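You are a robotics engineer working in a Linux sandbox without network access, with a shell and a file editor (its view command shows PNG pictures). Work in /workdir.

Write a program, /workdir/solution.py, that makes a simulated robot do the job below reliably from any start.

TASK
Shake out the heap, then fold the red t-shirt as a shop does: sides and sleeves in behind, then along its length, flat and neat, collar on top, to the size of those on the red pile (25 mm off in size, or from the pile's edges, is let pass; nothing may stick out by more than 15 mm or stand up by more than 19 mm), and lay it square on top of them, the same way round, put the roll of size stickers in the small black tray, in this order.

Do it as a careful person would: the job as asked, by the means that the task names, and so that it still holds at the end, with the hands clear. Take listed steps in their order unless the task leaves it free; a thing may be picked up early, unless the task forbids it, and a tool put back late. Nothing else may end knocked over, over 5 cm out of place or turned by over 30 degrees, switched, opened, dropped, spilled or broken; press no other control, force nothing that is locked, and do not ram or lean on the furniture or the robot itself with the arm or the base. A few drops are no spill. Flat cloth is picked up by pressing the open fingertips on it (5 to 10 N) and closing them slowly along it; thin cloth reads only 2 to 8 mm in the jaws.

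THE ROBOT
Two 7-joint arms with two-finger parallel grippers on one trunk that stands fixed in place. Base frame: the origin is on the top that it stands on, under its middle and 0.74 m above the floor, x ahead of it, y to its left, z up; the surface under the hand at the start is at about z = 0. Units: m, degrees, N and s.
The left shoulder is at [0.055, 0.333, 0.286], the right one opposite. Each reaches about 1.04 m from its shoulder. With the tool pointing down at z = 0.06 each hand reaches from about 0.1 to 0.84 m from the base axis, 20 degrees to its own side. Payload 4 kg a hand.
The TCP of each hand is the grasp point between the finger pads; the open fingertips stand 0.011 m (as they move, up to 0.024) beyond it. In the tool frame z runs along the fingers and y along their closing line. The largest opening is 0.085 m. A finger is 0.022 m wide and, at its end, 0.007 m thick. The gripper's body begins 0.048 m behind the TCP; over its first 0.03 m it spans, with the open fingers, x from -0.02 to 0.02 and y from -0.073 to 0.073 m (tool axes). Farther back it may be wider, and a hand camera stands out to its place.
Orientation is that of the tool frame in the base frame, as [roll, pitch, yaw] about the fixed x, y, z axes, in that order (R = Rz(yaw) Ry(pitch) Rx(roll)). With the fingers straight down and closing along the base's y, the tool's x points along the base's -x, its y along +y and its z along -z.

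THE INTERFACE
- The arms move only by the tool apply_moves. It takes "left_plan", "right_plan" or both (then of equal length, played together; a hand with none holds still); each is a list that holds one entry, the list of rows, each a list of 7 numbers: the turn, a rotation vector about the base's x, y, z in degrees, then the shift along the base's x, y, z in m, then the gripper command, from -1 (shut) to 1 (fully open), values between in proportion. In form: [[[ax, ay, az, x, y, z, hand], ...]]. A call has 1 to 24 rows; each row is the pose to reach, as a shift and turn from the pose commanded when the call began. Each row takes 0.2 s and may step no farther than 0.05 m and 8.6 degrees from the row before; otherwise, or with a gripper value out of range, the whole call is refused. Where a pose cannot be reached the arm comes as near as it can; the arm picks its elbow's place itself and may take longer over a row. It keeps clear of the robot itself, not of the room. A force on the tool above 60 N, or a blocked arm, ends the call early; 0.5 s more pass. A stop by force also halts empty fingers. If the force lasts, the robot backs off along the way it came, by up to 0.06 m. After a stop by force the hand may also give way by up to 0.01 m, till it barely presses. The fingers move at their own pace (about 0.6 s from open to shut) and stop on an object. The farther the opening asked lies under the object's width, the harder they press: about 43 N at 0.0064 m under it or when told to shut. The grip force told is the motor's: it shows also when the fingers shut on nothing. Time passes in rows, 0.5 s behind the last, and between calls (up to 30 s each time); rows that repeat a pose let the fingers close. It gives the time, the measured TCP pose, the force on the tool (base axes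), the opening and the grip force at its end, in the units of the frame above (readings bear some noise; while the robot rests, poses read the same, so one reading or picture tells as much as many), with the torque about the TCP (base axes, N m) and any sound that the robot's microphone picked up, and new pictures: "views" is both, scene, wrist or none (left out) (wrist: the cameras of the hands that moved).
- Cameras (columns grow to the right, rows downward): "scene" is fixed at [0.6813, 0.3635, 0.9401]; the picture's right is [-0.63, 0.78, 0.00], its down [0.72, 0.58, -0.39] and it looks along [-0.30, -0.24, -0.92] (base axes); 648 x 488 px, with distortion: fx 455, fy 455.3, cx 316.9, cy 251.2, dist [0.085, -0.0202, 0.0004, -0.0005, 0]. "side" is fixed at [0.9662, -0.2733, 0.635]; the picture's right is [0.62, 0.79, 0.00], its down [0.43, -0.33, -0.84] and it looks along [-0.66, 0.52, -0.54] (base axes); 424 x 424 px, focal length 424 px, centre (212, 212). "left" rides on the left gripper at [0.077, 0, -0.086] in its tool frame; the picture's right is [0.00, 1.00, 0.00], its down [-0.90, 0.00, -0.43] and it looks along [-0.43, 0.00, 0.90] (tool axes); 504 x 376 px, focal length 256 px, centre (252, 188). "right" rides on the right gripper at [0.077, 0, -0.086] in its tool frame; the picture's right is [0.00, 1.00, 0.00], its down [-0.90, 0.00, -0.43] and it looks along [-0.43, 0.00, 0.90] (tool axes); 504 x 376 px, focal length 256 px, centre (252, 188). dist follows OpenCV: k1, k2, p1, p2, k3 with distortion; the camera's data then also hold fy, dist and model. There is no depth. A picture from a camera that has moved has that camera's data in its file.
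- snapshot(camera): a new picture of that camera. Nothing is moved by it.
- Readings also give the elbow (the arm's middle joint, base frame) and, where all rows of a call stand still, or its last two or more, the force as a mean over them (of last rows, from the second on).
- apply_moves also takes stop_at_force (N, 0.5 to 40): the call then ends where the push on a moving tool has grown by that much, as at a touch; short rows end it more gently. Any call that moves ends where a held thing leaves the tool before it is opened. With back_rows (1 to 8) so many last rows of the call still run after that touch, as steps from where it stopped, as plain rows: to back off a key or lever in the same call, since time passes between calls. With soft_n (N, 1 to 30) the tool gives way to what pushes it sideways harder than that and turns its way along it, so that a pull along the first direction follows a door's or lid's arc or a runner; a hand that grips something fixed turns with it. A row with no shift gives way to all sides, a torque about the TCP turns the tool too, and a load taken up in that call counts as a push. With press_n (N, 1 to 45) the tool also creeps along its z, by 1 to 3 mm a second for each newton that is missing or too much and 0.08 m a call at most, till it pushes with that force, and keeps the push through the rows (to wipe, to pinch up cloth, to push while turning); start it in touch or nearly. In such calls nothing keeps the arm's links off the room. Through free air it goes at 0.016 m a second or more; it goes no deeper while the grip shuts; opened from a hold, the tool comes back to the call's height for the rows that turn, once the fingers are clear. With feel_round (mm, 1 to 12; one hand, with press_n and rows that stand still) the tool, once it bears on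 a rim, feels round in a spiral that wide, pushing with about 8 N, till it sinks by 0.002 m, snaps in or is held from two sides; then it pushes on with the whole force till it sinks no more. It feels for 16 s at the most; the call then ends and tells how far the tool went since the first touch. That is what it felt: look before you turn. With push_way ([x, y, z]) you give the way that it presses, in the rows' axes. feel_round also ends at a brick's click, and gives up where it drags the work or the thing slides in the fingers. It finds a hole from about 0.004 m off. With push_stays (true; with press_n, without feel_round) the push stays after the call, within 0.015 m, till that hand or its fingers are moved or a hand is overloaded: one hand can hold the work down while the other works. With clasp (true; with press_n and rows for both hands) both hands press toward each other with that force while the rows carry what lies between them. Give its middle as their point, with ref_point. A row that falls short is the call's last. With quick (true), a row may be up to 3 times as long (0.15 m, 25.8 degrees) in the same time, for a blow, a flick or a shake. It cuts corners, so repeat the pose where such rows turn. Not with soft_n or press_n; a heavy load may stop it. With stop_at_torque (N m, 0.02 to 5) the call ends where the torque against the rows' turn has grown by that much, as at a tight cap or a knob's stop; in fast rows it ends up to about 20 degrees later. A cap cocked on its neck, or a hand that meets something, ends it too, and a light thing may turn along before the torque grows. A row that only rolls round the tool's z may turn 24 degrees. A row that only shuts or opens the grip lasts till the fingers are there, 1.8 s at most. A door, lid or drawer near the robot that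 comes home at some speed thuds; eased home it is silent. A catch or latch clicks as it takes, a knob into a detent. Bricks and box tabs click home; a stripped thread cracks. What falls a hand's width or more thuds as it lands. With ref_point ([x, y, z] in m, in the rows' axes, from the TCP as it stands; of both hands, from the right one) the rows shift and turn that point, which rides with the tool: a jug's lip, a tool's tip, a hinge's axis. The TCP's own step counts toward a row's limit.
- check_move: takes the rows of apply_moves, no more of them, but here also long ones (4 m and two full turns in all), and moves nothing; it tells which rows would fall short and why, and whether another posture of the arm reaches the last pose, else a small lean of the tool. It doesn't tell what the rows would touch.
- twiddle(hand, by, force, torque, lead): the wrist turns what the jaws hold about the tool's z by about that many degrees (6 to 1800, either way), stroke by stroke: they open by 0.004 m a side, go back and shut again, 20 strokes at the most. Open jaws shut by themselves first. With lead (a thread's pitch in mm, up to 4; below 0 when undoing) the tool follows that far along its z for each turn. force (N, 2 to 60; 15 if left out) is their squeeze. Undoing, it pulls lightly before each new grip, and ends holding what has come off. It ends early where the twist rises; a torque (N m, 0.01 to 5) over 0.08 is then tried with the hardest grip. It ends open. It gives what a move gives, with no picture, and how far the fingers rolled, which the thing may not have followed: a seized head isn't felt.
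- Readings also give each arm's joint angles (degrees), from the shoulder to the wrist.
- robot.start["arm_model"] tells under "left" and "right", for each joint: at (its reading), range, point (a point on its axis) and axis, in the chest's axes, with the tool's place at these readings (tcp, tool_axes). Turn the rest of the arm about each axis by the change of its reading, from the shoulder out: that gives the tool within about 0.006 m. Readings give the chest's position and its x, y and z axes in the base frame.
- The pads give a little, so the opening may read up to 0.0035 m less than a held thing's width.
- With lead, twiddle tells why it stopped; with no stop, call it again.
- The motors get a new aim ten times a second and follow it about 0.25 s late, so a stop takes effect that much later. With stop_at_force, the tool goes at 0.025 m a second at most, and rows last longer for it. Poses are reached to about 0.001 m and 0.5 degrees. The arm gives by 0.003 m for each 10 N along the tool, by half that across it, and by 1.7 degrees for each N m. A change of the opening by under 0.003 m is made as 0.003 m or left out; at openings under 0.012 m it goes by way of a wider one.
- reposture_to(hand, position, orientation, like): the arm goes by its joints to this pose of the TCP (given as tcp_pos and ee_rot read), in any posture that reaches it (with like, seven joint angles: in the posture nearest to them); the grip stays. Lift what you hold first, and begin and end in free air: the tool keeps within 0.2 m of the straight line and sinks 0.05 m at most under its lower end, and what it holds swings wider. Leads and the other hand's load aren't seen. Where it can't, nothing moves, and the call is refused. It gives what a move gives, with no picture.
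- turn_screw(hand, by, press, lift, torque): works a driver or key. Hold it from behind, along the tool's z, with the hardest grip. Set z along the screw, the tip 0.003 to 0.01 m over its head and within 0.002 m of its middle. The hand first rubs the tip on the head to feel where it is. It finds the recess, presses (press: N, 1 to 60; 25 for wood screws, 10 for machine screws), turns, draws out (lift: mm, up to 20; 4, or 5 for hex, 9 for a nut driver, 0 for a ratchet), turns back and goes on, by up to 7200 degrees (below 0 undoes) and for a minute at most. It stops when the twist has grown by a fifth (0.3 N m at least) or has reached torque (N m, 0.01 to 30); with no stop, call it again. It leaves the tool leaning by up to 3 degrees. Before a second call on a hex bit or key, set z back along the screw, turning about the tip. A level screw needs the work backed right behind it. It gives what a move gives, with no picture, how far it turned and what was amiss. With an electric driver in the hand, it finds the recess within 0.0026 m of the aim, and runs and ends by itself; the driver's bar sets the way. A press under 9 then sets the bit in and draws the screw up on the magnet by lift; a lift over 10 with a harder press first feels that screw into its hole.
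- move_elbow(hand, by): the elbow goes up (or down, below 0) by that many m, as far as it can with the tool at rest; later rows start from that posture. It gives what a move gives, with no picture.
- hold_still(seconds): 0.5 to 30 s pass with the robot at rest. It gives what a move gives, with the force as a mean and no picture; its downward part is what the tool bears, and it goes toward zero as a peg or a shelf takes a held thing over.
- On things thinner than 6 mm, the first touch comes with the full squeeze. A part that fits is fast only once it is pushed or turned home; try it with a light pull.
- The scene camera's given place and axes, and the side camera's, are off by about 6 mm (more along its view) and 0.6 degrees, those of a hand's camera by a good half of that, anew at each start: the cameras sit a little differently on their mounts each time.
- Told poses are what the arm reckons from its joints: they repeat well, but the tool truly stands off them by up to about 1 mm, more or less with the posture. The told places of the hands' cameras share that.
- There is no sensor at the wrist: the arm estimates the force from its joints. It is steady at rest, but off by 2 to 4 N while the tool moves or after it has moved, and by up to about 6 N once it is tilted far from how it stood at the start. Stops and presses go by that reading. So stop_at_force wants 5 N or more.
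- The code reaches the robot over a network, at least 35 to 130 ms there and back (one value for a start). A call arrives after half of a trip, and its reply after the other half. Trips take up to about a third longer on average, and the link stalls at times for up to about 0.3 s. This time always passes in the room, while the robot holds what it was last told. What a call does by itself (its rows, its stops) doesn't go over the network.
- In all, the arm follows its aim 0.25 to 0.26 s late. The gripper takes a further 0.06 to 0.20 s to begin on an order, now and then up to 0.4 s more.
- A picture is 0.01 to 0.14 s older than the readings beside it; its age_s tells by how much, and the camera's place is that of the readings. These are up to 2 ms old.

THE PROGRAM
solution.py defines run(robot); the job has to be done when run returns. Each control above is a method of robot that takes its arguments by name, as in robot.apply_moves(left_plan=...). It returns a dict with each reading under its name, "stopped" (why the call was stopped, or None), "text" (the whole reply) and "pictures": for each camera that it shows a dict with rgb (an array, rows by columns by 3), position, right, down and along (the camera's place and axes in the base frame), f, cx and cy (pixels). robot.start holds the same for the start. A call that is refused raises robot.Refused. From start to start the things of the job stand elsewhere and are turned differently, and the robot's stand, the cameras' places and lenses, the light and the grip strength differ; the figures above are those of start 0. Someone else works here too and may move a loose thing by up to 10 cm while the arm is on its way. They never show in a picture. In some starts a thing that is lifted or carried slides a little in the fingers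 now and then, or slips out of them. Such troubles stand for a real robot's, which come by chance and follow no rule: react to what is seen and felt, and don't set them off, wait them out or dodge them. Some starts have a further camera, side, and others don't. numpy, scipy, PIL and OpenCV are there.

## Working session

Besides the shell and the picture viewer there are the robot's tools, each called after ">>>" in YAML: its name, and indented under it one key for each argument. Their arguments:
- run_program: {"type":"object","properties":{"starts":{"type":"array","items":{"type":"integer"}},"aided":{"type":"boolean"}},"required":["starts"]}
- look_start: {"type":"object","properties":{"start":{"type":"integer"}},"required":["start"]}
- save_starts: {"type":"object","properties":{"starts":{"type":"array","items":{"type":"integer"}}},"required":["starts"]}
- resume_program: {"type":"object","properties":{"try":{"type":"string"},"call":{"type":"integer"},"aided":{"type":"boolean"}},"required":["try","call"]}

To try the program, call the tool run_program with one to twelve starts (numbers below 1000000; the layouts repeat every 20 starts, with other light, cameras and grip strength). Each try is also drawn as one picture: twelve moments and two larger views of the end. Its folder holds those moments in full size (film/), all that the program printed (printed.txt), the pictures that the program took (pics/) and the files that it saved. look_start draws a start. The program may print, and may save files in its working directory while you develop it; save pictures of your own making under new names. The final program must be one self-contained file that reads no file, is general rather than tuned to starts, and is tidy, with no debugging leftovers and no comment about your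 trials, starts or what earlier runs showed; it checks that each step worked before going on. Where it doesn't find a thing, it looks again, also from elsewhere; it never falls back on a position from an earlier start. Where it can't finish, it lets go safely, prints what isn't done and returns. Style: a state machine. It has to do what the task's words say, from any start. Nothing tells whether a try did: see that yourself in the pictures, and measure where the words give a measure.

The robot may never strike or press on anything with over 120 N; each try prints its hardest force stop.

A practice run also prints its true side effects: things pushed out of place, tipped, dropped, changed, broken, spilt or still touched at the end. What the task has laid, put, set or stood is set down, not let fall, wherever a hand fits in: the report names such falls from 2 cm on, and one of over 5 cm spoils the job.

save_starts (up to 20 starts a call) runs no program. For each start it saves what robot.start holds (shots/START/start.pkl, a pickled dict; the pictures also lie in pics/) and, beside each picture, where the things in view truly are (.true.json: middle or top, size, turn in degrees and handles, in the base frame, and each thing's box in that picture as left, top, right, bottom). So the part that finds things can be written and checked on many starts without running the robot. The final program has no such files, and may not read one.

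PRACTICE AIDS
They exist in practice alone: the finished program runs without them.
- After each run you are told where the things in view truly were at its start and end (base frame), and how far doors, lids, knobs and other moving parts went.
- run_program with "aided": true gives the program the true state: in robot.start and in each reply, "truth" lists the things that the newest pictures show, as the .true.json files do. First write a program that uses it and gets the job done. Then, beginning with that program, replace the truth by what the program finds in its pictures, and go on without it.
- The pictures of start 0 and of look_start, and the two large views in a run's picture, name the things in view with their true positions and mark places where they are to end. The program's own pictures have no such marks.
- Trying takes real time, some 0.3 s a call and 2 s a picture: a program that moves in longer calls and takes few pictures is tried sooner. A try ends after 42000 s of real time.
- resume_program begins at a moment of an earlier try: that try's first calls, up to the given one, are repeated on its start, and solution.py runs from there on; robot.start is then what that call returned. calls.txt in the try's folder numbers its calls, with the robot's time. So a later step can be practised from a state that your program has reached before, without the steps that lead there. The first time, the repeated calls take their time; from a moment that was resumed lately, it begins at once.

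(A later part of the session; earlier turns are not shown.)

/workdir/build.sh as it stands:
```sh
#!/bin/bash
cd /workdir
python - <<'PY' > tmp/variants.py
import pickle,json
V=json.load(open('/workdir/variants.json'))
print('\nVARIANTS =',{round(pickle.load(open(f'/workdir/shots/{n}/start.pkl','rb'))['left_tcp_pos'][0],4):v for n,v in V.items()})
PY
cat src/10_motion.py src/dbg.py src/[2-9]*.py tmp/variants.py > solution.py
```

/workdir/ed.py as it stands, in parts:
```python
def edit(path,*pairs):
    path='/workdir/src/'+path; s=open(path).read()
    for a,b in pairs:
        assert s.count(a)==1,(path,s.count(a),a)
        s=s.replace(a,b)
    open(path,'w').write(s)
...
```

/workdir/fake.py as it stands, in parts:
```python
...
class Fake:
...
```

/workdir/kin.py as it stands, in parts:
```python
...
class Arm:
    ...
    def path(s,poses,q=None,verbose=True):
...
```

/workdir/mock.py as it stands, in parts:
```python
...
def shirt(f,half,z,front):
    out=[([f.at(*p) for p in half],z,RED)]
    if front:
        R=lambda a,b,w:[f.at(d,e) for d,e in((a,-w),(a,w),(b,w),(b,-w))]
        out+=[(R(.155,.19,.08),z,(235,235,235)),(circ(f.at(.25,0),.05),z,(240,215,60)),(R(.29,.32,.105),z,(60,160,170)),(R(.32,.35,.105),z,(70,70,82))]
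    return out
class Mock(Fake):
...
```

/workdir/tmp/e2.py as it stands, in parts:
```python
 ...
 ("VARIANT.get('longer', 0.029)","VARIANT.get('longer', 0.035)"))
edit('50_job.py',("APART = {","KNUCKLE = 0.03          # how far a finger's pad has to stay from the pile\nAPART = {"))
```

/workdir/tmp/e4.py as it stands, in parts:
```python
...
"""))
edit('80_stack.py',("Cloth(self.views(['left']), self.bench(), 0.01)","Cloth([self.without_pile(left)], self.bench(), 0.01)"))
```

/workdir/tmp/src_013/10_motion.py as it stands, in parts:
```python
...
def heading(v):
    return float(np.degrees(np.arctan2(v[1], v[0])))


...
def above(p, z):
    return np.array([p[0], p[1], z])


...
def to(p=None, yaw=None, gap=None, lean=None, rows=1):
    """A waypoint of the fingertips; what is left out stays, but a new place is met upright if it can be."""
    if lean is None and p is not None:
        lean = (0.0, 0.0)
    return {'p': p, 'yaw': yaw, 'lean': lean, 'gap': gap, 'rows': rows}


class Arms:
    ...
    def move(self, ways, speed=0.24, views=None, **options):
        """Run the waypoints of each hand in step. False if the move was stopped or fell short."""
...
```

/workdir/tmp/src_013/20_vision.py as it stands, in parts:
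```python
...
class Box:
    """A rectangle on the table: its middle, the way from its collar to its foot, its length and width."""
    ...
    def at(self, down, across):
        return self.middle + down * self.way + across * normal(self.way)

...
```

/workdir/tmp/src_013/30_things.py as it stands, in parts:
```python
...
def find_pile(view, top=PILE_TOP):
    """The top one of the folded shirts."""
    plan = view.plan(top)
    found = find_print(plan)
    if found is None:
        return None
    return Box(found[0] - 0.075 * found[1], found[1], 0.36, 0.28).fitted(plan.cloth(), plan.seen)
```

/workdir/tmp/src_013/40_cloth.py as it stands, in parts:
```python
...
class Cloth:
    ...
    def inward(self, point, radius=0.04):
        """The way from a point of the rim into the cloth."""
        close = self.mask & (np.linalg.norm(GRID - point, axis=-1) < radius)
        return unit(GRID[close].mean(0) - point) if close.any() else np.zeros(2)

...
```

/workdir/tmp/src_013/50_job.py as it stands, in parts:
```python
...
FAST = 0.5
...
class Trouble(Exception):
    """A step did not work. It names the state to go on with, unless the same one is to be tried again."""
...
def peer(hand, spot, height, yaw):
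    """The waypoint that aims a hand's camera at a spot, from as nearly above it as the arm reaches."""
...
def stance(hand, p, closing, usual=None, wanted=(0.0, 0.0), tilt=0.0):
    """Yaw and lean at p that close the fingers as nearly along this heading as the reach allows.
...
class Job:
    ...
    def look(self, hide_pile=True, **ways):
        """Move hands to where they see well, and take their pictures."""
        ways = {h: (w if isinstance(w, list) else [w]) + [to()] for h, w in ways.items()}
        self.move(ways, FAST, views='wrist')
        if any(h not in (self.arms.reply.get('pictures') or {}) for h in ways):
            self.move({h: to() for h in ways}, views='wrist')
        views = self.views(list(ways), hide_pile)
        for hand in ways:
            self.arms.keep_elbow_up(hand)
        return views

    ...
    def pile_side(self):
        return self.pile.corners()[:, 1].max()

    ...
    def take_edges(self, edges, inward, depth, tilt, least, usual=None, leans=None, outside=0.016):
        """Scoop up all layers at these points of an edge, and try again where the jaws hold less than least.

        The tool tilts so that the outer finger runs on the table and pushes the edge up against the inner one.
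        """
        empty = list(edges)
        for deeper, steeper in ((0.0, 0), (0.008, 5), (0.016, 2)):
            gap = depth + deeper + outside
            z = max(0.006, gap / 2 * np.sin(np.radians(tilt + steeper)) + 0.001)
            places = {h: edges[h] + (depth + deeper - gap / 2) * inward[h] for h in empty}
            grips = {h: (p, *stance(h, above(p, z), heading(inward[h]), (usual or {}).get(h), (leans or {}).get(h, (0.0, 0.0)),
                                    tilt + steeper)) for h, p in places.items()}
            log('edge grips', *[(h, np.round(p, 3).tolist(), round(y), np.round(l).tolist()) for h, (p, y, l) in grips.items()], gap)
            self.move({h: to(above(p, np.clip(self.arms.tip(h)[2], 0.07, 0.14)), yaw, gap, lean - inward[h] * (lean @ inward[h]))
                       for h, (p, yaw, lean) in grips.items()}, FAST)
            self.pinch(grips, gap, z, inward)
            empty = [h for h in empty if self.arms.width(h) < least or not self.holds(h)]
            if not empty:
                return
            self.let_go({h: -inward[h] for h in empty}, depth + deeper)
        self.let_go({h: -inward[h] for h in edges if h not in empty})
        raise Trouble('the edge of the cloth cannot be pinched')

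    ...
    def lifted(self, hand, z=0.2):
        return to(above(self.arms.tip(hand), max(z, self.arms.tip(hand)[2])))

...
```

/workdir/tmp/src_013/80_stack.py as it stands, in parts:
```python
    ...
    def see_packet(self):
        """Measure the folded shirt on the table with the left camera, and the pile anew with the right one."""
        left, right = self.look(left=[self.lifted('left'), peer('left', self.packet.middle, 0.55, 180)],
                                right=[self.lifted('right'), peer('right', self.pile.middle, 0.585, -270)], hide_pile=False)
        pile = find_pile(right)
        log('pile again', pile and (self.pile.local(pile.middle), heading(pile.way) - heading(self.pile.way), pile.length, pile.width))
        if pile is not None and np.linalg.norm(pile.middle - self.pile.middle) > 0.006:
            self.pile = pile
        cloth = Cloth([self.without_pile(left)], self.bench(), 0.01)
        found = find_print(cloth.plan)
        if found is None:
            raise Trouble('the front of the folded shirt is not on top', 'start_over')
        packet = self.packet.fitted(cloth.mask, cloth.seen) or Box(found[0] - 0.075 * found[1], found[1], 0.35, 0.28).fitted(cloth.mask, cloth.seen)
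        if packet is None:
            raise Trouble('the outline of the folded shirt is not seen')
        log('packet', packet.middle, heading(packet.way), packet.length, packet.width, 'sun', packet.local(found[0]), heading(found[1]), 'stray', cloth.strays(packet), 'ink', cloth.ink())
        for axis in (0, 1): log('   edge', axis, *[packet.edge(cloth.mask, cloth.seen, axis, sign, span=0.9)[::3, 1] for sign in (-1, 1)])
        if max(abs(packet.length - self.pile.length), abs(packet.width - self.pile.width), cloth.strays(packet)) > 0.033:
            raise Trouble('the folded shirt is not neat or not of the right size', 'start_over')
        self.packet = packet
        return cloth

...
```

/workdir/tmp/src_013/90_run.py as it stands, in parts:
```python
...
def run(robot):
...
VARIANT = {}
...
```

```bash
cd /workdir; cat src/75_length.py src/30_things.py src/40_cloth.py; cat mk.sh
```

```text
    # ---- folding along the length

    def fold_length(self):
        """Lift the collar end by the shoulders and turn it over onto the hem."""
        cloth = self.see_shirt(0.0)
        show(self.arms, 'sides in')
        strip = Box(self.frame.at(HEM[0] / 2, 0), self.frame.way, HEM[0], 2 * self.half_width()).fitted(cloth.mask, cloth.seen)
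        if strip is None:
            raise Trouble('the folded sides are not seen')
        top = strip.edge(cloth.mask, cloth.seen, 0, -1, 0.06)
        near, far = (strip.edge(cloth.mask, cloth.seen, 1, sign, span=0.9) for sign in (1, -1))
        log('strip', strip.middle, heading(strip.way), strip.length, strip.width, 'top', top[::3, 1], 'near', near[::2, 1], 'far', far[::2, 1])
        if abs(strip.width - self.pile.width) > 0.04 or abs(strip.length - HEM[0]) > 0.05:
            raise Trouble('the sides are not folded in to the width of the pile', 'start_over')
        neck = strip.at(-strip.length / 2, (near[1:5, 1].mean() - far[1:5, 1].mean()) / 2)
        hem = self.hem = strip.at(strip.length / 2, (near[-4:, 1].max() - far[-4:, 1].max()) / 2)
        frame, slant = Box(neck, unit(hem - neck), 0, 0), strip.way - normal(strip.way)
        corner = cloth.tip(slant)
        half = (near[1:5, 1].mean() + far[1:5, 1].mean()) / 2
        sides = {h: strip.local(neck)[1] - SIDE[h] * (half - VARIANT.get('shin', 0.024)) for h in HANDS}
        shoulders = {h: strip.at(-np.interp(sides[h], top[:, 0], top[:, 1]), sides[h]) for h in HANDS}
        room = min(self.pile.local(p)[1] for p in shoulders.values()) - self.pile.width / 2 - KNUCKLE
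        tilt = np.clip(min(100 * (neck[1] + 0.26), 1000 * (room - 0.014)), 0, 5)   # a tilt takes room, and far to the right the wrists meet
        log('room', room)
        self.take_edges(shoulders, {h: frame.way for h in HANDS}, VARIANT.get('shdepth', 0.038), tilt, 0.0028, leans=APART,
                        outside=np.clip(room, 0.0, 0.016))
        held_at = {h: frame.local(self.arms.tip(h)[:2]) - [0, SIDE[h] * VARIANT.get('shspread', 0.003)] for h in HANDS}
        fold = self.pile.length + VARIANT.get('longer', 0.035)
        drag = min(frame.at(2 * fold, 0)[1] - 0.26, frame.at(fold, 0)[1] - self.pile_side() - 0.03)
        log('held at', held_at, 'fold', fold, 'drag', drag, 'neck', neck, 'hem', hem)

        def station(crease, share, z):
            """The hands at a share of the collar end's length from the crease: -1 as it lay, 1 turned over."""
            apart = np.clip(0.33 - share / 1.5, 0, 1)
            return {h: to(above(crease.at(share * (fold - held_at[h][0]), held_at[h][1]), z), lean=apart * APART[h]) for h in HANDS}

        def carry(stations, back=None, **options):
            if not self.carry(stations, 0.2, **options):
                holding = [h for h in HANDS if self.holds(h)]
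                self.move({h: back[h] for h in holding if back}, 0.2)
                self.let_go(HANDS)
                raise Trouble('the collar end has slipped from the fingers', 'draw_back')

        crease = Box(frame.at(fold - drag, 0), frame.way, 0, 0)
        begin, end = (station(Box(frame.at(fold - moved, 0), frame.way, 0, 0), -1, 0.07) for moved in (0, drag + 0.03))
        if VARIANT.get('slip'): self.carry([begin, station(Box(frame.at(fold - VARIANT.pop('slip'), 0), frame.way, 0, 0), -1, 0.07)], 0.2); self.move({'right': to(gap=0.02, rows=3)}); end = {h: to() for h in HANDS}; begin = end
        carry([begin, end])
        show(self.arms, 'dragged')
        carry([station(crease, -0.75, 0.13), station(crease, 0.0, 0.17), station(crease, 0.4, 0.14), {h: to() for h in HANDS}], end, views='wrist')
        moved = Cloth(self.views(['left']), self.bench(), 0.008).tip(slant, corner - drag * frame.way, 0.07)
        log('hem corner', corner - drag * frame.way, moved)
        if moved is not None:
            hem = hem + moved - corner
            way = unit(hem - frame.at(-drag, 0))
            crease = Box(hem - (HEM[0] - fold) * way, way, 0, 0)
        carry([station(crease, 0.7, 0.09), station(crease, 1.0, 0.018)], end)
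        show(self.arms, 'turned over')
        self.let_go({h: crease.way for h in HANDS}, 0.03)
        show(self.arms, 'let go')
        self.packet = Box(crease.at(fold / 2 - 0.008, 0), -crease.way, fold - 0.025, strip.width)
        return 'stack'

    def draw_back(self):
        """Tow the shirt by its hem back to where it lay with its sides folded in."""
        way = self.frame.way
        self.stand_aside('right')
        view, = self.look(left=[self.lifted('left'), peer('left', self.hem - 0.25 * way, 0.55, 180)])
        cloth = Cloth([view], self.bench())
        if len(cloth.rim) == 0:
            raise Trouble('the hem is not seen')
        end = cloth.rim[(cloth.rim - cloth.tip(way)) @ way > -0.07]
        across = end @ normal(way)
        middle = end[np.argmin(np.abs(across - (across.min() + across.max()) / 2))]
        log('draw back', middle, self.hem)
        self.take_edges({'left': middle}, {'left': -way}, 0.036, 4, 0.002)
        home = self.hem + self.arms.tip('left')[:2] - middle
        self.move({'left': [self.lifted('left', 0.02), to(above(home, 0.02)), to(above(home, 0.01))]}, 0.15)
        self.let_go({'left': way})
        show(self.arms, 'drawn back')
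        return 'fold_length'


def find_roll(view):
    """The middle of the white ring with its dark core."""
    plan = view.plan(ROLL_TOP)
    blue = np.where(plan.seen, np.log(np.maximum(plan.colour[..., 2], 1e-3)), 0).astype(np.float32)
    radius = np.hypot(*(np.indices((37, 37)) - 18)) * CELL

    def mean(layer, inner, outer):
        ring = ((radius >= inner) & (radius <= outer)).astype(np.float32)
        return cv2.filter2D(layer, -1, ring / ring.sum())

    ring = mean(blue, 0.015, 0.024)
    spread = np.sqrt(np.maximum(mean(blue ** 2, 0.015, 0.024) - ring ** 2, 0))
    score = np.minimum(ring - mean(blue, 0, 0.009), ring - mean(blue, 0.034, 0.043)) - spread
    score[(mean(plan.seen.astype(np.float32), 0, 0.03) < 0.98) | (ring < 0.15)] = 0
    best = np.unravel_index(score.argmax(), score.shape)
    if score[best] < 0.2:
        return None
    near = (np.linalg.norm(GRID - GRID[best], axis=-1) < 0.012) & (score > 0.7 * score[best])
    return GRID[near].mean(0)


def find_tray(view):
    """The dark square that stands free on the table."""
    plan = view.plan(TRAY_TOP - 0.005)
    if not plan.dark.any():
        return None
    part = ndimage.find_objects(plan.seen.astype(int))[0]
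    dark = filled(morph(plan.dark, cv2.MORPH_CLOSE, 0.005))
    layers = [layer[part].astype(np.float32) for layer in (dark, plan.seen, plan.seen & ~plan.dark & ~plan.red)]
    offsets = np.moveaxis(np.indices((81, 81)) - 40, 0, -1) * CELL
    angles, scores = np.arange(-45, 45, 3), []
    for angle in angles:
        size = 2 * np.abs(offsets @ np.array([along(angle), along(angle + 90)]).T).max(-1)
        inside = np.clip((TRAY_SIZE - size) / (2 * CELL) + 0.5, 0, 1)
        around = (size < TRAY_SIZE + 0.03) - inside
        solid, seen, clear = (cv2.filter2D(layer, -1, kernel / kernel.sum(), borderType=cv2.BORDER_CONSTANT)
                              for layer, kernel in zip(layers, (inside, inside + around, around)))
        scores.append(np.where((solid > 0.85) & (seen > 0.95) & (clear > 0.62), 2 * solid + clear, 0))
    scores = np.array(scores)
    if scores.max() == 0:
        return None
    turns, rows, columns = np.nonzero(scores > scores.max() - 0.03)
    way = along(heading(np.mean([along(4 * a) for a in angles[turns]], 0)) / 4)
    return Box(GRID[part][rows, columns].mean(0), way, TRAY_SIZE, TRAY_SIZE)


def find_basket(view, tray):
    """The basket's corner nearest to the work: its far and its right edge."""
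    plan = view.plan(BASKET_TOP)
    solid = filled(morph(morph(plan.dark | plan.red, cv2.MORPH_CLOSE, 0.005), cv2.MORPH_OPEN, 0.005))
    beyond = (GRID_Y > tray.middle[1] - 0.05) & (GRID_X > 0.15) & (GRID_X < tray.middle[0] + 0.2)
    rim = view.shadow([above(p, TRAY_TOP) for p in tray.corners(0.015)], BASKET_TOP)
    parts = blobs(solid & beyond & ~polygon(rim), 0.01)
    if not parts:
        return None
    points = GRID[parts[0]]
    right = np.percentile(points[:, 1], 0.5)
    return np.array([np.percentile(points[points[:, 1] < right + 0.08, 0], 99.5), right])


def find_table_edge(view):
    """How far ahead the table ends: the first line across the view at which the colour jumps."""
    plan = view.plan(0.0)
    tones = cv2.blur(View.tones(plan.colour), (9, 1))
    jump = np.linalg.norm(tones[4:] - tones[:-4], axis=-1)
    bare = plan.seen & ~np.roll(plan.dark | plan.red, 3, axis=0)
    usable = plan.seen[4:] & bare[:-4] & (np.abs(GRID_Y[4:] - view.origin[1]) < 0.3)
    level = np.array([np.percentile(j[u], 35) if u.sum() > 60 else 0 for j, u in zip(jump, usable)])
    level[GRID_X[4:, 0] < 0.56] = 0
    if level.max() < 0.06:
        return None
    first = int(np.argmax(level > max(0.06, 0.3 * level.max())))
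    return GRID_X[first + 2 + level[first:first + 5].argmax(), 0]


def find_print(plan):
    """The middle of the print's sun and the way from it to the waves, which lie away from the collar."""
    for waves in blobs(morph(plan.teal, cv2.MORPH_CLOSE, 0.005), 0.002):
        middle = GRID[waves].mean(0)
        way = np.linalg.eigh(np.cov(GRID[waves].T))[1][:, 0]
        sun = morph(plan.bright & (np.linalg.norm(GRID - middle, axis=-1) < 0.11) & plan.cloth(), cv2.MORPH_OPEN, 0.02)
        if area(sun) > 0.0025:
            sun = GRID[blobs(sun, 0)[0]].mean(0)
            return sun, way * np.sign(way @ (middle - sun))
    return None


def find_pile(view, top=PILE_TOP):
    """The top one of the folded shirts."""
    plan = view.plan(top)
    found = find_print(plan)
    if found is None:
        return None
    return Box(found[0] - 0.075 * found[1], found[1], 0.36, 0.28).fitted(plan.cloth(), plan.seen)


# The flat shirt, as (down from the collar's peaks, across from the middle).
PRINT_AREA = 0.02
NECK = [(0.025, 0.0), (0.019, 0.042), (0.0, 0.076), (0.013, 0.094)]
SEAM, CUFF_TOP, CUFF_LOW, ARMPIT, HEM = (0.056, 0.218), (0.155, 0.384), (0.278, 0.31), (0.263, 0.257), (0.672, 0.252)


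def trace(corners, side=1, step=0.01):
    """Evenly spaced points along a line through corners, on one side of the shirt."""
    corners = np.array(corners) * [1, side]
    way = np.r_[0, np.cumsum(np.linalg.norm(np.diff(corners, axis=0), axis=1))]
    at = np.arange(0, way[-1], step)
    return np.c_[np.interp(at, way, corners[:, 0]), np.interp(at, way, corners[:, 1])]


def frame_through(marks, places):
    """The shirt's frame that puts two of its points on two places, as well as can be."""
    marks, places = np.array(marks), np.array(places)[:, :2]
    way = along(heading(places[1] - places[0]) - heading(marks[1] - marks[0]))
    return Box(places.mean(0) - marks.mean(0) @ np.array([way, normal(way)]), way, 0, 0)


class Cloth:
    """The loose shirt as some views show it within a region of the table."""

    def __init__(self, views, region, z=0.003):
        plans = [view.plan(z) for view in views]
        for plan in plans:
            plan.seen &= region
        self.plan = Plan.merge(plans)
        self.seen = self.plan.seen
        parts = blobs(self.plan.cloth(), 0.003)
        self.mask = parts[0] if parts else np.zeros_like(self.seen)
        for plan in plans:
            self.mask &= ~plan.seen | morph(plan.cloth(), cv2.MORPH_DILATE, 0.005)
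        self.sure = morph(self.seen, cv2.MORPH_ERODE, 0.0075)
        rim = outline(self.mask)
        self.rim = rim[sample(self.sure, rim) > 0.5]
        marks = np.ones(self.mask.shape, np.uint8)
        marks[tuple(np.round(cells(self.rim)).astype(int).T)] = 0
        self.to_rim = cv2.distanceTransform(marks, cv2.DIST_L2, 5) * CELL

    def fit(self, shape, guess, shift, turn):
        """Lay an outline on the cloth's rim, near a guess. Gives the frame and the mean miss."""
        costs = np.where(self.sure, np.minimum(self.to_rim, 0.025), 0.01).astype(np.float32)
        pivot = shape.mean(0)
        centre, angle = guess.at(*pivot), heading(guess.way)
        for count in (10, 3, 3):
            steps = np.linspace(-1, 1, 2 * count + 1)
            shifts = np.stack(np.meshgrid(steps, steps), -1).reshape(-1, 2) * shift + centre
            angles = angle + turn * np.linspace(-1, 1, min(2 * count + 1, 13))
            misses = np.array([sample(costs, shifts[:, None] + (shape - pivot) @ np.array([along(a), along(a + 90)])).mean(1)
                               for a in angles])
            i, j = np.unravel_index(misses.argmin(), misses.shape)
            centre, angle, shift, turn = shifts[j], angles[i], 1.2 * shift / count, turn / 4
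        frame = Box(centre - pivot @ np.array([along(angle), along(angle + 90)]), along(angle), 0, 0)
        return frame, float(misses.min())

    def tip(self, way, near=None, reach=1.0):
        """The point of the rim farthest along way (within reach of near); None if there is no rim."""
        rim = self.rim if near is None else self.rim[np.linalg.norm(self.rim - near, axis=1) < reach]
        if len(rim) == 0:
            return None
        lead = rim @ unit(way)
        best = rim[lead.argmax()]
        return rim[(lead > lead.max() - 0.003) & (np.linalg.norm(rim - best, axis=1) < 0.02)].mean(0)

    def inward(self, point, radius=0.04):
        """The way from a point of the rim into the cloth."""
        close = self.mask & (np.linalg.norm(GRID - point, axis=-1) < radius)
        return unit(GRID[close].mean(0) - point) if close.any() else np.zeros(2)

    def lobes(self):
        """The bits that stand out from a heap, those that stand out most first."""
        middle = GRID[self.mask].mean(0)
        reach = np.linalg.norm(self.rim - middle, axis=1)
        tips = []
        for i in np.argsort(-reach):
            if all(np.linalg.norm(self.rim[i] - tip) > 0.07 for tip in tips):
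                tips.append(self.rim[i])
        return tips

    def ink(self):
        """The area of the print's sun and waves that shows."""
        inked = morph(self.plan.teal | self.plan.bright, cv2.MORPH_OPEN, 0.0075)
        return area(inked & morph(self.mask, cv2.MORPH_ERODE, 0.01))

    def shows_print(self):
        return self.ink() > 0.15 * PRINT_AREA

    def strays(self, box):
        """How far the cloth reaches beyond a box."""
        return float((np.abs(box.local(self.rim)) - [box.length / 2, box.width / 2]).max(initial=0.0))
#!/bin/bash
cd /workdir; ./build.sh; cd tmp; python ../mock.py 14 12 15 3 > m1.txt 2>&1 & cd /workdir/tmp/b; python ../../mock.py 5 9 4 0 > ../m2.txt 2>&1; wait; cat ../m1.txt ../m2.txt | sed -E 's/survey 0; find_things 2; clear_roll 4; //; s/array//g; s/\{.roll.*//' | tr '\n' ' ' | sed 's/start /\nstart /g'; echo
```

```bash
cd /workdir; cp -r src tmp/src_014; cat mock.py | head -120; time ./mk.sh
```

```text
"""Kinematic robot + cartoon pictures: the shirt is drawn where the program expects it."""
import sys,warnings; sys.path.insert(0,'/workdir'); warnings.simplefilter('ignore')
from fake import *
import cv2, solution as P
from solution import along,normal,Box,above
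OFF={10:(0,0),17:(0,.1),19:(0,.1),2:(0,.1),0:(0,0),3:(0,0),1:(0,.1),9:(0,.1),4:(-.1,-.1),14:(-.1,-.1),5:(0,.2),11:(-.05,-.05),15:(-.05,-.05),12:(-.1,0),18:(-.1,0),6:(0,0)}
PILE={10:(.486,-.401,0),17:(.536,-.311,-3),19:(.536,-.311,-3),2:(.536,-.311,-3),0:(.486,-.401,0),1:(.536,-.311,-3),3:(.481,-.4,11),4:(.342,-.465,4),5:(.521,-.22,2),6:(.468,-.411,-10),9:(.539,-.297,15),11:(.385,-.465,-5),12:(.409,-.453,2),14:(.366,-.446,-2),15:(.384,-.437,4),18:(.353,-.446,5)}
RED=(175,55,55); circ=lambda c,r:[np.array(c)+r*along(a) for a in range(0,360,15)]
def sym(h): return h+[(d,-e) for d,e in h[::-1]]
def shirt(f,half,z,front):
    out=[([f.at(*p) for p in half],z,RED)]
    if front:
        R=lambda a,b,w:[f.at(d,e) for d,e in((a,-w),(a,w),(b,w),(b,-w))]
        out+=[(R(.155,.19,.08),z,(235,235,235)),(circ(f.at(.25,0),.05),z,(240,215,60)),(R(.29,.32,.105),z,(60,160,170)),(R(.32,.35,.105),z,(70,70,82))]
    return out
class Mock(Fake):
    def __init__(s,n):
        super().__init__(n); T={t['name']:t for t in s.truth}; s.o=np.array(OFF[n]); s.n=n; s.att=None
        s.obj={'roll':np.array(T['roll of size stickers']['centre'][:2]),'tray':np.array(T['small black tray']['centre'][:2])}; s.ty=T['small black tray']['yaw']; s.heap=np.array(T['red t-shirt']['centre'][:2]); s.tip=np.array(T['red t-shirt']['own_corners'][2][:2])
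    def scene(s):
        F={}; f=sys._getframe()
        while f: F.setdefault(f.f_code.co_name,f.f_locals); f=f.f_back
        x,y,a=PILE[s.n]; w=along(a); L=[]; job=F['run'].get('job')
        short=lambda d:sym(P.NECK+[(.03,.138),(d,.138)]); full=P.NECK+[P.SEAM,P.CUFF_TOP,P.CUFF_LOW,P.ARMPIT,P.HEM]
        if {'fold_near','fold_far'}&set(F) and not 'over' in F.get('fold_far',{}): s.fr=job.frame
        if 'shake' in F:
            if 'end' in F['shake']: t=F['shake']['top'][:2]; k=np.array([1,np.sign(F['shake']['draw'])*-1]); t=t+k*[0,-.3*(s.__dict__.get('tangle',0)>0)]; L+=[([t,t+k*[.06,-.12],t+k*[.03,-.3],t+k*[-.08,-.3],t+k*[-.06,-.1]],0,RED)]
        elif 'take_shoulder' in F: L+=shirt(job.frame,sym(full)[:11]+[(P.HEM[0],-P.HEM[1])][:0] if 0 else [p for p in sym(full) if p not in(P.HEM,P.ARMPIT,P.CUFF_LOW)],0,1)
        elif 'fold_near' in F or 'fold_far' in F:
            if hasattr(s,'fr'): L+=shirt(s.fr,short(.672)[:6]+sym(full)[9:],0,0)
        elif 'fold_length' in F or 'draw_back' in F: L+=shirt(s.fr,short(.672),0,0)
        elif 'stack' in F: L+=shirt(Box(job.packet.at(-.176,0),job.packet.way,0,0),short(.352),.01,1)
        elif not({'inspect','return_tray','stow_roll','spread','check_roll'}&set(F)): d=P.unit(s.tip-s.heap); L+=[(circ(s.heap,.1),0,RED),([s.tip,s.heap+.06*normal(d),s.heap-.06*normal(d)],0,RED)]
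        L+=shirt(Box(np.array([x,y])-.176*w,w,0,0),short(.352),.039,1)
        L+=[(Box(s.obj['tray'],along(s.ty),.11,.11).corners(),.022,(45,45,48)),(circ(s.obj['roll'],.026),.028,(240,240,240)),(circ(s.obj['roll'],.012),.028,(50,40,30))]
        return L+[(Box(s.o+[.395,.62],along(0),.22,.24).corners(),.1,(35,35,38))]
    def picture(s,h):
        x,R,_,_=s.arm[h].fk(s.q[h]); o=x+R@[.077,0,-.086]; A=np.array([[0,1,0],[-.9024,0,-.431],[-.431,0,.9024]])@R.T
        v,u=np.indices((376,504)); d=np.dstack([(u-252)/256,(v-188)/256,u*0+1])@A; G=o+d*(-o[2]/np.minimum(d[...,2:],-1e-3))
        im=np.where((G[...,:1]<.78+s.o[0]),(160,130,95),(100,90,80)).astype(np.uint8).copy()
        for pts,z,c in s.scene():
            pts=np.array(pts); pts=np.vstack([np.linspace(a,b,8) for a,b in zip(pts,np.roll(pts,-1,0))]); q=(np.c_[pts,np.full(len(pts),z)]-o)@A.T; q=q[q[:,2]>.02]
            if len(q)>2: cv2.fillPoly(im,[np.round((q[:,:2]/q[:,2:]*256+[252,188])*8).astype(np.int32)],c,cv2.LINE_AA,3)
        return dict(rgb=im,position=o,right=A[0],down=A[1],along=A[2],f=256,cx=252,cy=188)
    def rep(s):
        d=super().rep()
        for h,a in s.arm.items(): d[h+'_elbow']=a.fk(s.q[h])[2][3].tolist()
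        d['left_gripper_force']=20; d['truth']=[]; d['pictures']={}
        return d
    def apply_moves(s,views=None,**kw):
        tcp=lambda:s.arm['left'].fk(s.q['left'])[0]; a=tcp(); s.t+=5*('press_n' in kw); d=super().apply_moves(**kw); b=tcp()
        if s.att and s.w['left']>(.055 if s.att=='roll' else .01): s.att=None
        elif s.att: s.obj[s.att]=s.obj[s.att]+(b-a)[:2]
        elif b[2]<.04 and 'press_n' not in kw:
            if .04<s.w['left']<.05 and np.linalg.norm(b[:2]-s.obj['roll'])<.02: s.att='roll'
            elif s.w['left']<.007 and np.linalg.norm(b[:2]-s.obj['tray'])<.07: s.att='tray'
        if views: d['pictures']={h:s.picture(h) for h in s.arm if views=='both' or kw.get(h+'_plan')}; s.last=d['pictures']
        return d
if __name__=='__main__':
    import builtins,os
    for n in map(int,sys.argv[1:]):
        m=Mock(n); print('start',n); P.VARIANT.clear(); P.DEFAULT={'late':0}; P.VARIANTS={}; P.DEFAULT=eval(os.environ.get('V',"{'late':0}")); m.tangle=P.DEFAULT.get('tangle',0); P.LOG=open(f'/workdir/tmp/mock{n}.log','w')
        P.log=lambda *a,o=P.log:(o(*a),a[0]=='==' and (getattr(m,'worst',(9,))[0]<0.02 and print(m.worst,end=''),setattr(m,'worst',(9,)),print(' '+a[1][:3]+a[1][-2:],end='')))
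        P.run(m); print('\ntime',round(m.t),'calls',m.ncall,{k:np.round(v,3) for k,v in m.obj.items()}); P.log=P.log.__kwdefaults__['o']
        for h,p in m.last.items(): cv2.imwrite(f'/workdir/tmp/mock_{h}.png',p['rgb'][:,:,::-1])

start 14  surey fings clell cleay gater shake sprad taker turer folar folar folth(np.float64(0.013), 17, 35) stack(np.float64(0.014), 18, 35) insct retay stoll chell leaveDone.  time 275 calls 114  
start 12  surey fings clell cleay gater shake sprad taker turer folar folar folth(np.float64(0.013), 17, 35) stack(np.float64(0.013), 18, 35) insct retay stoll chell leaveDone.  time 280 calls 115  
start 15  surey fings clell cleay gater shake sprad taker turer folar folar folth(np.float64(0.013), 17, 35) stack(np.float64(0.014), 18, 35) insct retay stoll chell leaveDone.  time 265 calls 109  
start 3  surey fings clell cleay gater shake sprad taker turer folar folar folth stack insct retay stoll chell leaveDone.  time 263 calls 108  
start 5  surey fings clell cleay gater shake sprad taker turer folar folar folth(np.float64(0.017), 17, 35) stack(np.float64(-0.016), 17, 35) insct retay stoll chell leaveDone.  time 250 calls 104  
start 9  surey fings clell cleay gater shake sprad taker turer folar folar folth stack(np.float64(-0.0), 16, 35) insct retay stoll chell leaveDone.  time 260 calls 107  
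start 4  surey fings clell cleay gater shake sprad taker turer folar folar folth(np.float64(0.014), 17, 35) stack(np.float64(0.015), 18, 35) insct retay stoll chell leaveDone.  time 278 calls 115  
start 0  surey fings clell cleay gater shake sprad taker turer folar folar folth stack insct retay stoll chell leaveDone.  time 264 calls 108  
real	1m9.800s
user	2m9.266s
sys	0m2.133s
```

```bash
cd /workdir; cat > tmp/e1.py <<'E'
import sys; sys.path.insert(0,'/workdir')
from ed import *
edit('80_stack.py',("""        left, right = self.look(left=[self.lifted('left'), peer('left', self.packet.middle, 0.55, 180)],
                                right=[self.lifted('right'), peer('right', self.pile.middle, 0.585, -270)], hide_pile=False)
        pile = find_pile(right)
""","""        left, right = self.look(left=[self.lifted('left'), to(), peer('left', self.packet.middle, 0.55, 180)], hide_pile=False,
                                right=[self.lifted('right'), to([0.32, self.pile.middle[1], 0.35]), peer('right', self.pile.middle, 0.585, -270)])
        pile = find_pile(right)
"""),
("""        if pile is not None and np.linalg.norm(pile.middle - self.pile.middle) > 0.006:
            self.pile = pile
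""","""        if pile is None or pile.way @ self.pile.way < 0.8 or max(abs(pile.length - self.pile.length), abs(pile.width - self.pile.width)) > 0.03:
            raise Trouble('the pile is not seen')
        if np.linalg.norm(pile.middle - self.pile.middle) > 0.006:
            self.pile = pile
"""))
edit('50_job.py',("""        self.move(ways, FAST, views='wrist')
        if any(""","""        self.move(ways, FAST, views='wrist')
        if self.arms.reply['stopped']:
            raise Trouble('an arm was stopped on its way')
        if any("""))
E
python tmp/e1.py; ./mk.sh; grep -h "pile again" runs/014*/log.txt
```

```text
start 14  surey fings clell cleay gater shake sprad taker turer folar folar folth(np.float64(0.013), 17, 35) stack(np.float64(0.014), 18, 35) insct retay stoll chell leaveDone.  time 277 calls 114  
start 12  surey fings clell cleay gater shake sprad taker turer folar folar folth(np.float64(0.013), 17, 35) stack(np.float64(0.013), 18, 35) insct retay stoll chell leaveDone.  time 281 calls 115  
start 15  surey fings clell cleay gater shake sprad taker turer folar folar folth(np.float64(0.013), 17, 35) stack(np.float64(0.014), 18, 35) insct retay stoll chell leaveDone.  time 266 calls 109  
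start 3  surey fings clell cleay gater shake sprad taker turer folar folar folth stack insct retay stoll chell leaveDone.  time 264 calls 108  
start 5  surey fings clell cleay gater shake sprad taker turer folar folar folth(np.float64(0.017), 17, 35) stack(np.float64(-0.016), 17, 35) insct retay stoll chell leaveDone.  time 251 calls 104  
start 9  surey fings clell cleay gater shake sprad taker turer folar folar folth stack(np.float64(-0.0), 16, 35) insct retay stoll chell leaveDone.  time 261 calls 107  
start 4  surey fings clell cleay gater shake sprad taker turer folar folar folth(np.float64(0.014), 17, 35) stack(np.float64(0.015), 18, 35) insct retay stoll chell leaveDone.  time 279 calls 115  
start 0  surey fings clell cleay gater shake sprad taker turer folar folar folth stack insct retay stoll chell leaveDone.  time 265 calls 108  
pile again (array([-0.00021743,  0.00086597]), -0.07244102681443376, np.float64(0.3482400000000002), np.float64(0.27400000000000035))
pile again (array([-0.17883221,  0.32704317]), -91.32113027276375, np.float64(0.32200000000000023), np.float64(0.23350000000000026))
pile again (array([ 1.50306980e-05, -1.38002054e-03]), -0.10388862679521971, np.float64(0.35256000000000026), np.float64(0.27600000000000036))
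pile again (array([-3.22138260e-05,  1.50943168e-04]), 0.05023437613221393, np.float64(0.3506400000000003), np.float64(0.27500000000000036))
pile again (array([0.00137393, 0.00036627]), -0.001633777923728097, np.float64(0.35172000000000037), np.float64(0.27600000000000036))
pile again (array([ 0.00160667, -0.00047513]), -0.23905421237991575, np.float64(0.3436400000000003), np.float64(0.27100000000000035))
pile again (array([0.00027652, 0.00023488]), -0.34670983259078403, np.float64(0.3454000000000002), np.float64(0.27100000000000035))
pile again (array([ 3.76572497e-04, -8.69142213e-05]), -0.13391008052619258, np.float64(0.34980000000000033), np.float64(0.27600000000000036))
pile again (array([ 0.00186402, -0.00111841]), -0.04319932779537794, np.float64(0.3452400000000002), np.float64(0.27000000000000035))
```

```bash
cd /workdir; grep -n "worst" -B12 -A4 fake.py | head -70; grep -n "== stack" -A12 runs/014_start25/log.txt | cut -c1-330
```

```text
18-        return d
19-    def gap(s):
20-        C=[];D=[]
21-        for h,a in s.arm.items():
22-            x,R,P,_=a.fk(s.q[h]); K=[P[0]*[1,1,0],P[1],P[3],P[5],x-R[:,2]*0.1]; w=0.03+0.3*s.w[h]
23-            C.append(np.vstack([np.linspace(K[i],K[i+1],12) for i in range(4)]+[x+np.array([[.08,.03,-.1],[.08,-.03,-.1],[0,w,-.06],[0,-w,-.06],[0,0,0]])@R.T]))
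24-            D.append(np.r_[[.047]*48,.022,.022,.02,.02,.02])
25-        G=np.linalg.norm(C[0][:,None]-C[1][None],axis=2)-D[0][:,None]-D[1]
26-        return (round(G.min(),3),*map(int,np.unravel_index(G.argmin(),G.shape)))
27-    def apply_moves(s,left_plan=None,right_plan=None,quick=False,**kw):
28-        P={h:p[0] for h,p in(('left',left_plan),('right',right_plan)) if p}; k=3 if quick else 1
29-        O={h:s.arm[h].fk(s.q[h])[:2] for h in P}; n=len(next(iter(P.values()))); assert n<=24
30:        worst={h:(0,0) for h in P}; g=(9,)
31-        for i in range(n):
32-            for h,p in P.items():
33-                r=np.array(p[i]); r0=np.array(p[i-1]) if i else np.zeros(7)
34-                assert np.linalg.norm(r[3:6]-r0[3:6])<=0.05*k+1e-9 and abs(r[6])<=1+1e-9,(h,i,r,r0)
35-                assert np.degrees((Rot.from_rotvec(np.radians(r[:3]))*Rot.from_rotvec(np.radians(r0[:3])).inv()).magnitude())<=8.6*k
36-                s.q[h],e,a=s.arm[h].ik(O[h][0]+r[3:6],Rot.from_rotvec(np.radians(r[:3])).as_matrix()@O[h][1],s.q[h],it=12,up=0.0)
37:                worst[h]=max(worst[h],(e,a)); s.w[h]=max(0.006,(r[6]+1)*0.0425)
38-            g=min(g,s.gap())
39-        for h in P:
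40:            if worst[h][0]>0.002 or worst[h][1]>1: print('call',s.ncall+1,h,'short',np.round(worst[h],3),np.round(np.degrees(s.q[h])),np.round(s.arm[h].fk(s.q[h])[0],2))
41:        s.worst=min(getattr(s,'worst',(9,)),g)
42-        s.t+=0.2*n+0.6; return s.rep()
43-    def reposture_to(s,hand,position,orientation,like=None):
44-        s.q[hand],e,a=s.arm[hand].ik(np.array(position),Rot.from_euler('xyz',orientation,degrees=True).as_matrix(),np.radians(like),up=0); s.t+=3
45-        if e>0.002: print('reposture short',e)
93:== stack
94-  ! move False ['left', 'right'] t=236.4 stopped in row 8 (right hand): the arm was blocked (hand on the other arm); the commanded pose is now the measured one ['stopped in row 8 (right hand): the arm was blocked (hand on the other arm); the commanded pose is now the measured one'] [-4.5, 4.6, -45.5, 91.1, 9.4, 77.6, -45.6] [
95-unwinding left [-4.5, 4.6, -45.5, 91.1, 9.4, 77.6, -45.6]
96-pile again (array([-0.17883221,  0.32704317]), -91.32113027276375, np.float64(0.32200000000000023), np.float64(0.23350000000000026))
97-TROUBLE the front of the folded shirt is not on top
98-== give_up
99-== return_tray
100-tray t=256.1 real=9814 ('l', [0.603, 0.751, 0.009], [0.3, 1.0, 0.6], 0.0029, -8) ('r', [0.36, 0.114, 0.38], [-1.8, -0.1, 1.0], 0.0847, -33) 
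101-     [[0.262, 0.231, 0.003], [0.378, 0.243, 0.014], [0.322, 0.096, 0.005], [0.412, 0.162, 0.014]] neck [0.355, 0.282, 0.002] top 0.055 open 0.25
102-tray back [0.004, 0.0]
103-== leave
```

```bash
cd /workdir; cat > tmp/e1.py <<'E'
import sys; sys.path.insert(0,'/workdir')
from ed import *
edit('80_stack.py',("""        left, right = self.look(left=[self.lifted('left'), to(), peer('left', self.packet.middle, 0.55, 180)], hide_pile=False,
                                right=[self.lifted('right'), to([0.32, self.pile.middle[1], 0.35]), peer('right', self.pile.middle, 0.585, -270)])
""","""        self.move({'right': to([0.33, self.pile_side(), 0.22])}, FAST)   # out from under the left arm
        left, right = self.look(left=[self.lifted('left'), peer('left', self.packet.middle, 0.55, 180)],
                                right=[to([0.35, self.pile.middle[1], 0.35]), peer('right', self.pile.middle, 0.585, -270)], hide_pile=False)
"""))
E
python tmp/e1.py; ./mk.sh; grep -h "^let go\|^turned over" runs/014_start25/log.txt | cut -c1-200
```

```text
start 14  surey fings clell cleay gater shake sprad taker turer folar folar folth(np.float64(0.013), 17, 35) stack insct retay stoll chell leaveDone.  time 277 calls 115  
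start 12  surey fings clell cleay gater shake sprad taker turer folar folar folth(np.float64(0.013), 17, 35) stack insct retay stoll chell leaveDone.  time 281 calls 116  
start 15  surey fings clell cleay gater shake sprad taker turer folar folar folth(np.float64(0.013), 17, 35) stack insct retay stoll chell leaveDone.  time 267 calls 110  
start 3  surey fings clell cleay gater shake sprad taker turer folar folar folth stack insct retay stoll chell leaveDone.  time 264 calls 109  
start 5  surey fings clell cleay gater shake sprad taker turer folar folar folth(np.float64(0.017), 17, 35) stack(np.float64(-0.016), 17, 35) insct retay stoll chell leaveDone.  time 251 calls 105  
start 9  surey fings clell cleay gater shake sprad taker turer folar folar folth stack(np.float64(-0.0), 16, 35) insct retay stoll chell leaveDone.  time 261 calls 108  
start 4  surey fings clell cleay gater shake sprad taker turer folar folar folth(np.float64(0.014), 17, 35) stack insct retay stoll chell leaveDone.  time 280 calls 116  
start 0  surey fings clell cleay gater shake sprad taker turer folar folar folth stack insct retay stoll chell leaveDone.  time 265 calls 109  
let go t=174.0 real=7302 ('l', [0.231, 0.652, 0.079], [0.3, 0.2, 1.2], 0.0252, -33) ('r', [0.232, 0.021, 0.08], [-0.8, 0.3, 0.2], 0.0252, -4) 
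turned over t=232.0 real=9487 ('l', [0.435, 0.251, 0.019], [-1.5, -0.4, 3.7], 0.0043, -21) ('r', [0.239, 0.236, 0.019], [3.6, -0.8, 1.8], 0.0036, -38) 
let go t=234.3 real=9709 ('l', [0.435, 0.271, 0.089], [-0.5, 0.0, 1.4], 0.0305, -29) ('r', [0.237, 0.255, 0.088], [0.6, -0.6, 0.2], 0.0305, -41) 
```

```bash
cd /workdir; cat > tmp/gapcalls.py <<'E'
import sys; sys.path.insert(0,'/workdir')
import mock, fake, numpy as np
P=mock.P
o=fake.Fake.apply_moves
def am(s,**k):
    s.worst=(9,); r=o(s,**k)
    if s.worst[0]<0.025:
        f=sys._getframe(); names=[]
        while f: names.append(f.f_code.co_name+':'+str(f.f_lineno)); f=f.f_back
        print(s.worst,[n for n in names if n.split(':')[0] not in('am','apply_moves','play','move','_logged','run','<module>')],np.round(r['left_tcp_pos'],2),np.round(r['right_tcp_pos'],2))
    return r
fake.Fake.apply_moves=am
for n in map(int,sys.argv[1:]):
    m=mock.Mock(n); P.VARIANT.clear(); P.DEFAULT={'late':0}; P.VARIANTS={}; m.tangle=0; print('start',n); P.run(m)
E
cd tmp; (python gapcalls.py 5 > g5.txt 2>&1 &) ; cd b; python ../gapcalls.py 9 > ../g9.txt 2>&1; sleep 3; cat ../g5.txt ../g9.txt
```

```text
start 5
(np.float64(0.023), 17, 35) ['carry:783', 'carry:1294', 'fold_length:1312'] [0.5  0.36 0.04] [0.26 0.36 0.04]
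(np.float64(0.017), 17, 35) ['let_go:810', 'fold_length:1314'] [0.5  0.38 0.11] [0.26 0.37 0.11]
(np.float64(0.001), 19, 35) ['take_edges:771', 'stack:1375'] [0.51 0.32 0.16] [0.25 0.32 0.16]
(np.float64(-0.016), 17, 35) ['pinch:746', 'take_edges:773', 'stack:1375'] [0.51 0.32 0.07] [0.25 0.32 0.07]
(np.float64(-0.01), 16, 35) ['pinch:748', 'take_edges:773', 'stack:1375'] [0.51 0.32 0.03] [0.25 0.32 0.03]
(np.float64(-0.001), 16, 35) ['pinch:755', 'take_edges:773', 'stack:1375'] [0.48 0.32 0.03] [0.28 0.32 0.03]
(np.float64(0.013), 17, 35) ['carry:783', 'lift:794', 'stack:1395'] [0.49 0.03 0.33] [0.26 0.03 0.33]
Done.
start 9
(np.float64(0.024), 17, 35) ['let_go:810', 'fold_length:1314'] [0.5  0.33 0.11] [0.26 0.33 0.11]
(np.float64(0.021), 19, 35) ['take_edges:771', 'stack:1375'] [0.51 0.28 0.16] [0.25 0.28 0.16]
(np.float64(-0.0), 16, 35) ['pinch:746', 'take_edges:773', 'stack:1375'] [0.51 0.28 0.07] [0.25 0.28 0.07]
(np.float64(0.004), 16, 35) ['pinch:748', 'take_edges:773', 'stack:1375'] [0.51 0.28 0.03] [0.25 0.28 0.03]
(np.float64(0.012), 16, 35) ['pinch:755', 'take_edges:773', 'stack:1375'] [0.48 0.28 0.03] [0.27 0.28 0.03]
Done.
```

```bash
cd /workdir; python - <<'E'
s=open('mock.py').read()
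s=s.replace("L+=shirt(s.fr,short(.672),0,0)\n        elif 'stack'","L+=shirt(Box(s.fr.at(-F.get('fold_length',{}).get('drag',0)*('begin' in F.get('fold_length',{})),0),s.fr.way,0,0),short(.672),0,0)\n        elif 'stack'")
open('mock.py','w').write(s)
E
cat > tmp/e2.py <<'E'
import sys; sys.path.insert(0,'/workdir')
from ed import *
edit('50_job.py',("""            gap = depth + deeper + outside
            z = max(0.006, gap / 2 * np.sin(np.radians(tilt + steeper)) + 0.001)
""","""            gap, slope = depth + deeper + outside, tilt + min(steeper, tilt)
            z = max(0.006, gap / 2 * np.sin(np.radians(slope)) + 0.001)
"""),
("""            grips = {h: (p, *stance(h, above(p, z), heading(inward[h]), (usual or {}).get(h), (leans or {}).get(h, (0.0, 0.0)),
                                    tilt + steeper)) for h, p in places.items()}
""","""            grips = {h: (p, *stance(h, above(p, z), heading(inward[h]), (usual or {}).get(h), (leans or {}).get(h, (0.0, 0.0)), slope))
                     for h, p in places.items()}
"""))
edit('75_length.py',("tilt, 0.0028, leans","tilt, 0.002, leans"))
E
python tmp/e2.py; grep -h "== fold_length" -A14 runs/014_start34/log.txt | cut -c1-420 | grep -v "^     \[" | head -24
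```

```text
== fold_length
unwinding left [-145.2, 4.4, -150.8, 85.2, 2.3, 98.6, -95.3]
sides in t=250.4 real=9964 ('l', [0.335, 0.297, 0.419], [0.4, 0.6, -0.7], 0.0851, -152) ('r', [0.339, -0.183, 0.42], [0.5, -0.2, -1.3], 0.0851, 1) 
strip [0.328, 0.049] 89.491 0.679 0.241 top [0.333, 0.34, 0.328, 0.323, 0.319, 0.322, 0.324, 0.334, 0.315] near [0.117, 0.12, 0.121, 0.119, 0.119, 0.119, 0.125, 0.12, 0.121, 0.121, 0.124, 0.13, 0.133] far [0.107, 0.114, 0.116, 0.121, 0.121, 0.115, 0.117, 0.129, 0.129, 0.126, 0.125, 0.122, 0.122]
room -0.007
edge grips ('left', [0.414, -0.271], 180, [-4.0, 0.0]) ('right', [0.229, -0.246], -180, [-12.0, 0.0]) 0.038
pinched t=259.5 real=10213 ('l', [0.415, -0.255, 0.003], [0.8, -2.0, 4.8], 0.0025, -152) ('r', [0.228, -0.228, 0.005], [-0.6, -3.5, 7.1], 0.0032, -4) 
  ! move False ['left'] t=260.7 stopped in row 1 (left hand): the arm was blocked (arm near the other arm); the commanded pose is now the measured one ['stopped in row 1 (left hand): the arm was blocked (arm near the other arm); the commanded pose is now the measured one'] [-118.8, -71.1, -156.7, 36.7, -25.9, 77.6, -45.9]
edge grips ('left', [0.414, -0.267], 180, [3.0, 5.0]) 0.046
  ! move False ['left'] t=263.9 None ['left hand out of reach, approached as far as the arm can: row 1 (row 1: the arm would meet the other arm; short by 0.018 m and 4.0 degrees)'] [-119.4, -64.5, -171.6, 37.4, -5.7, 77.0, -55.2]
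  ! move False ['left'] t=264.7 None ['left hand out of reach, approached as far as the arm can: row 1 (row 1: the arm would meet the other arm; short by 0.02 m and 2.0 degrees)'] [-119.4, -64.6, -171.6, 37.5, -5.7, 76.9, -55.2]
pinched t=267.2 real=10765 ('l', [0.414, -0.244, 0.059], [1.9, 0.7, 0.6], 0.0, -172) ('r', [0.228, -0.227, 0.005], [-1.3, -1.4, 2.1], 0.0032, -4) 
```

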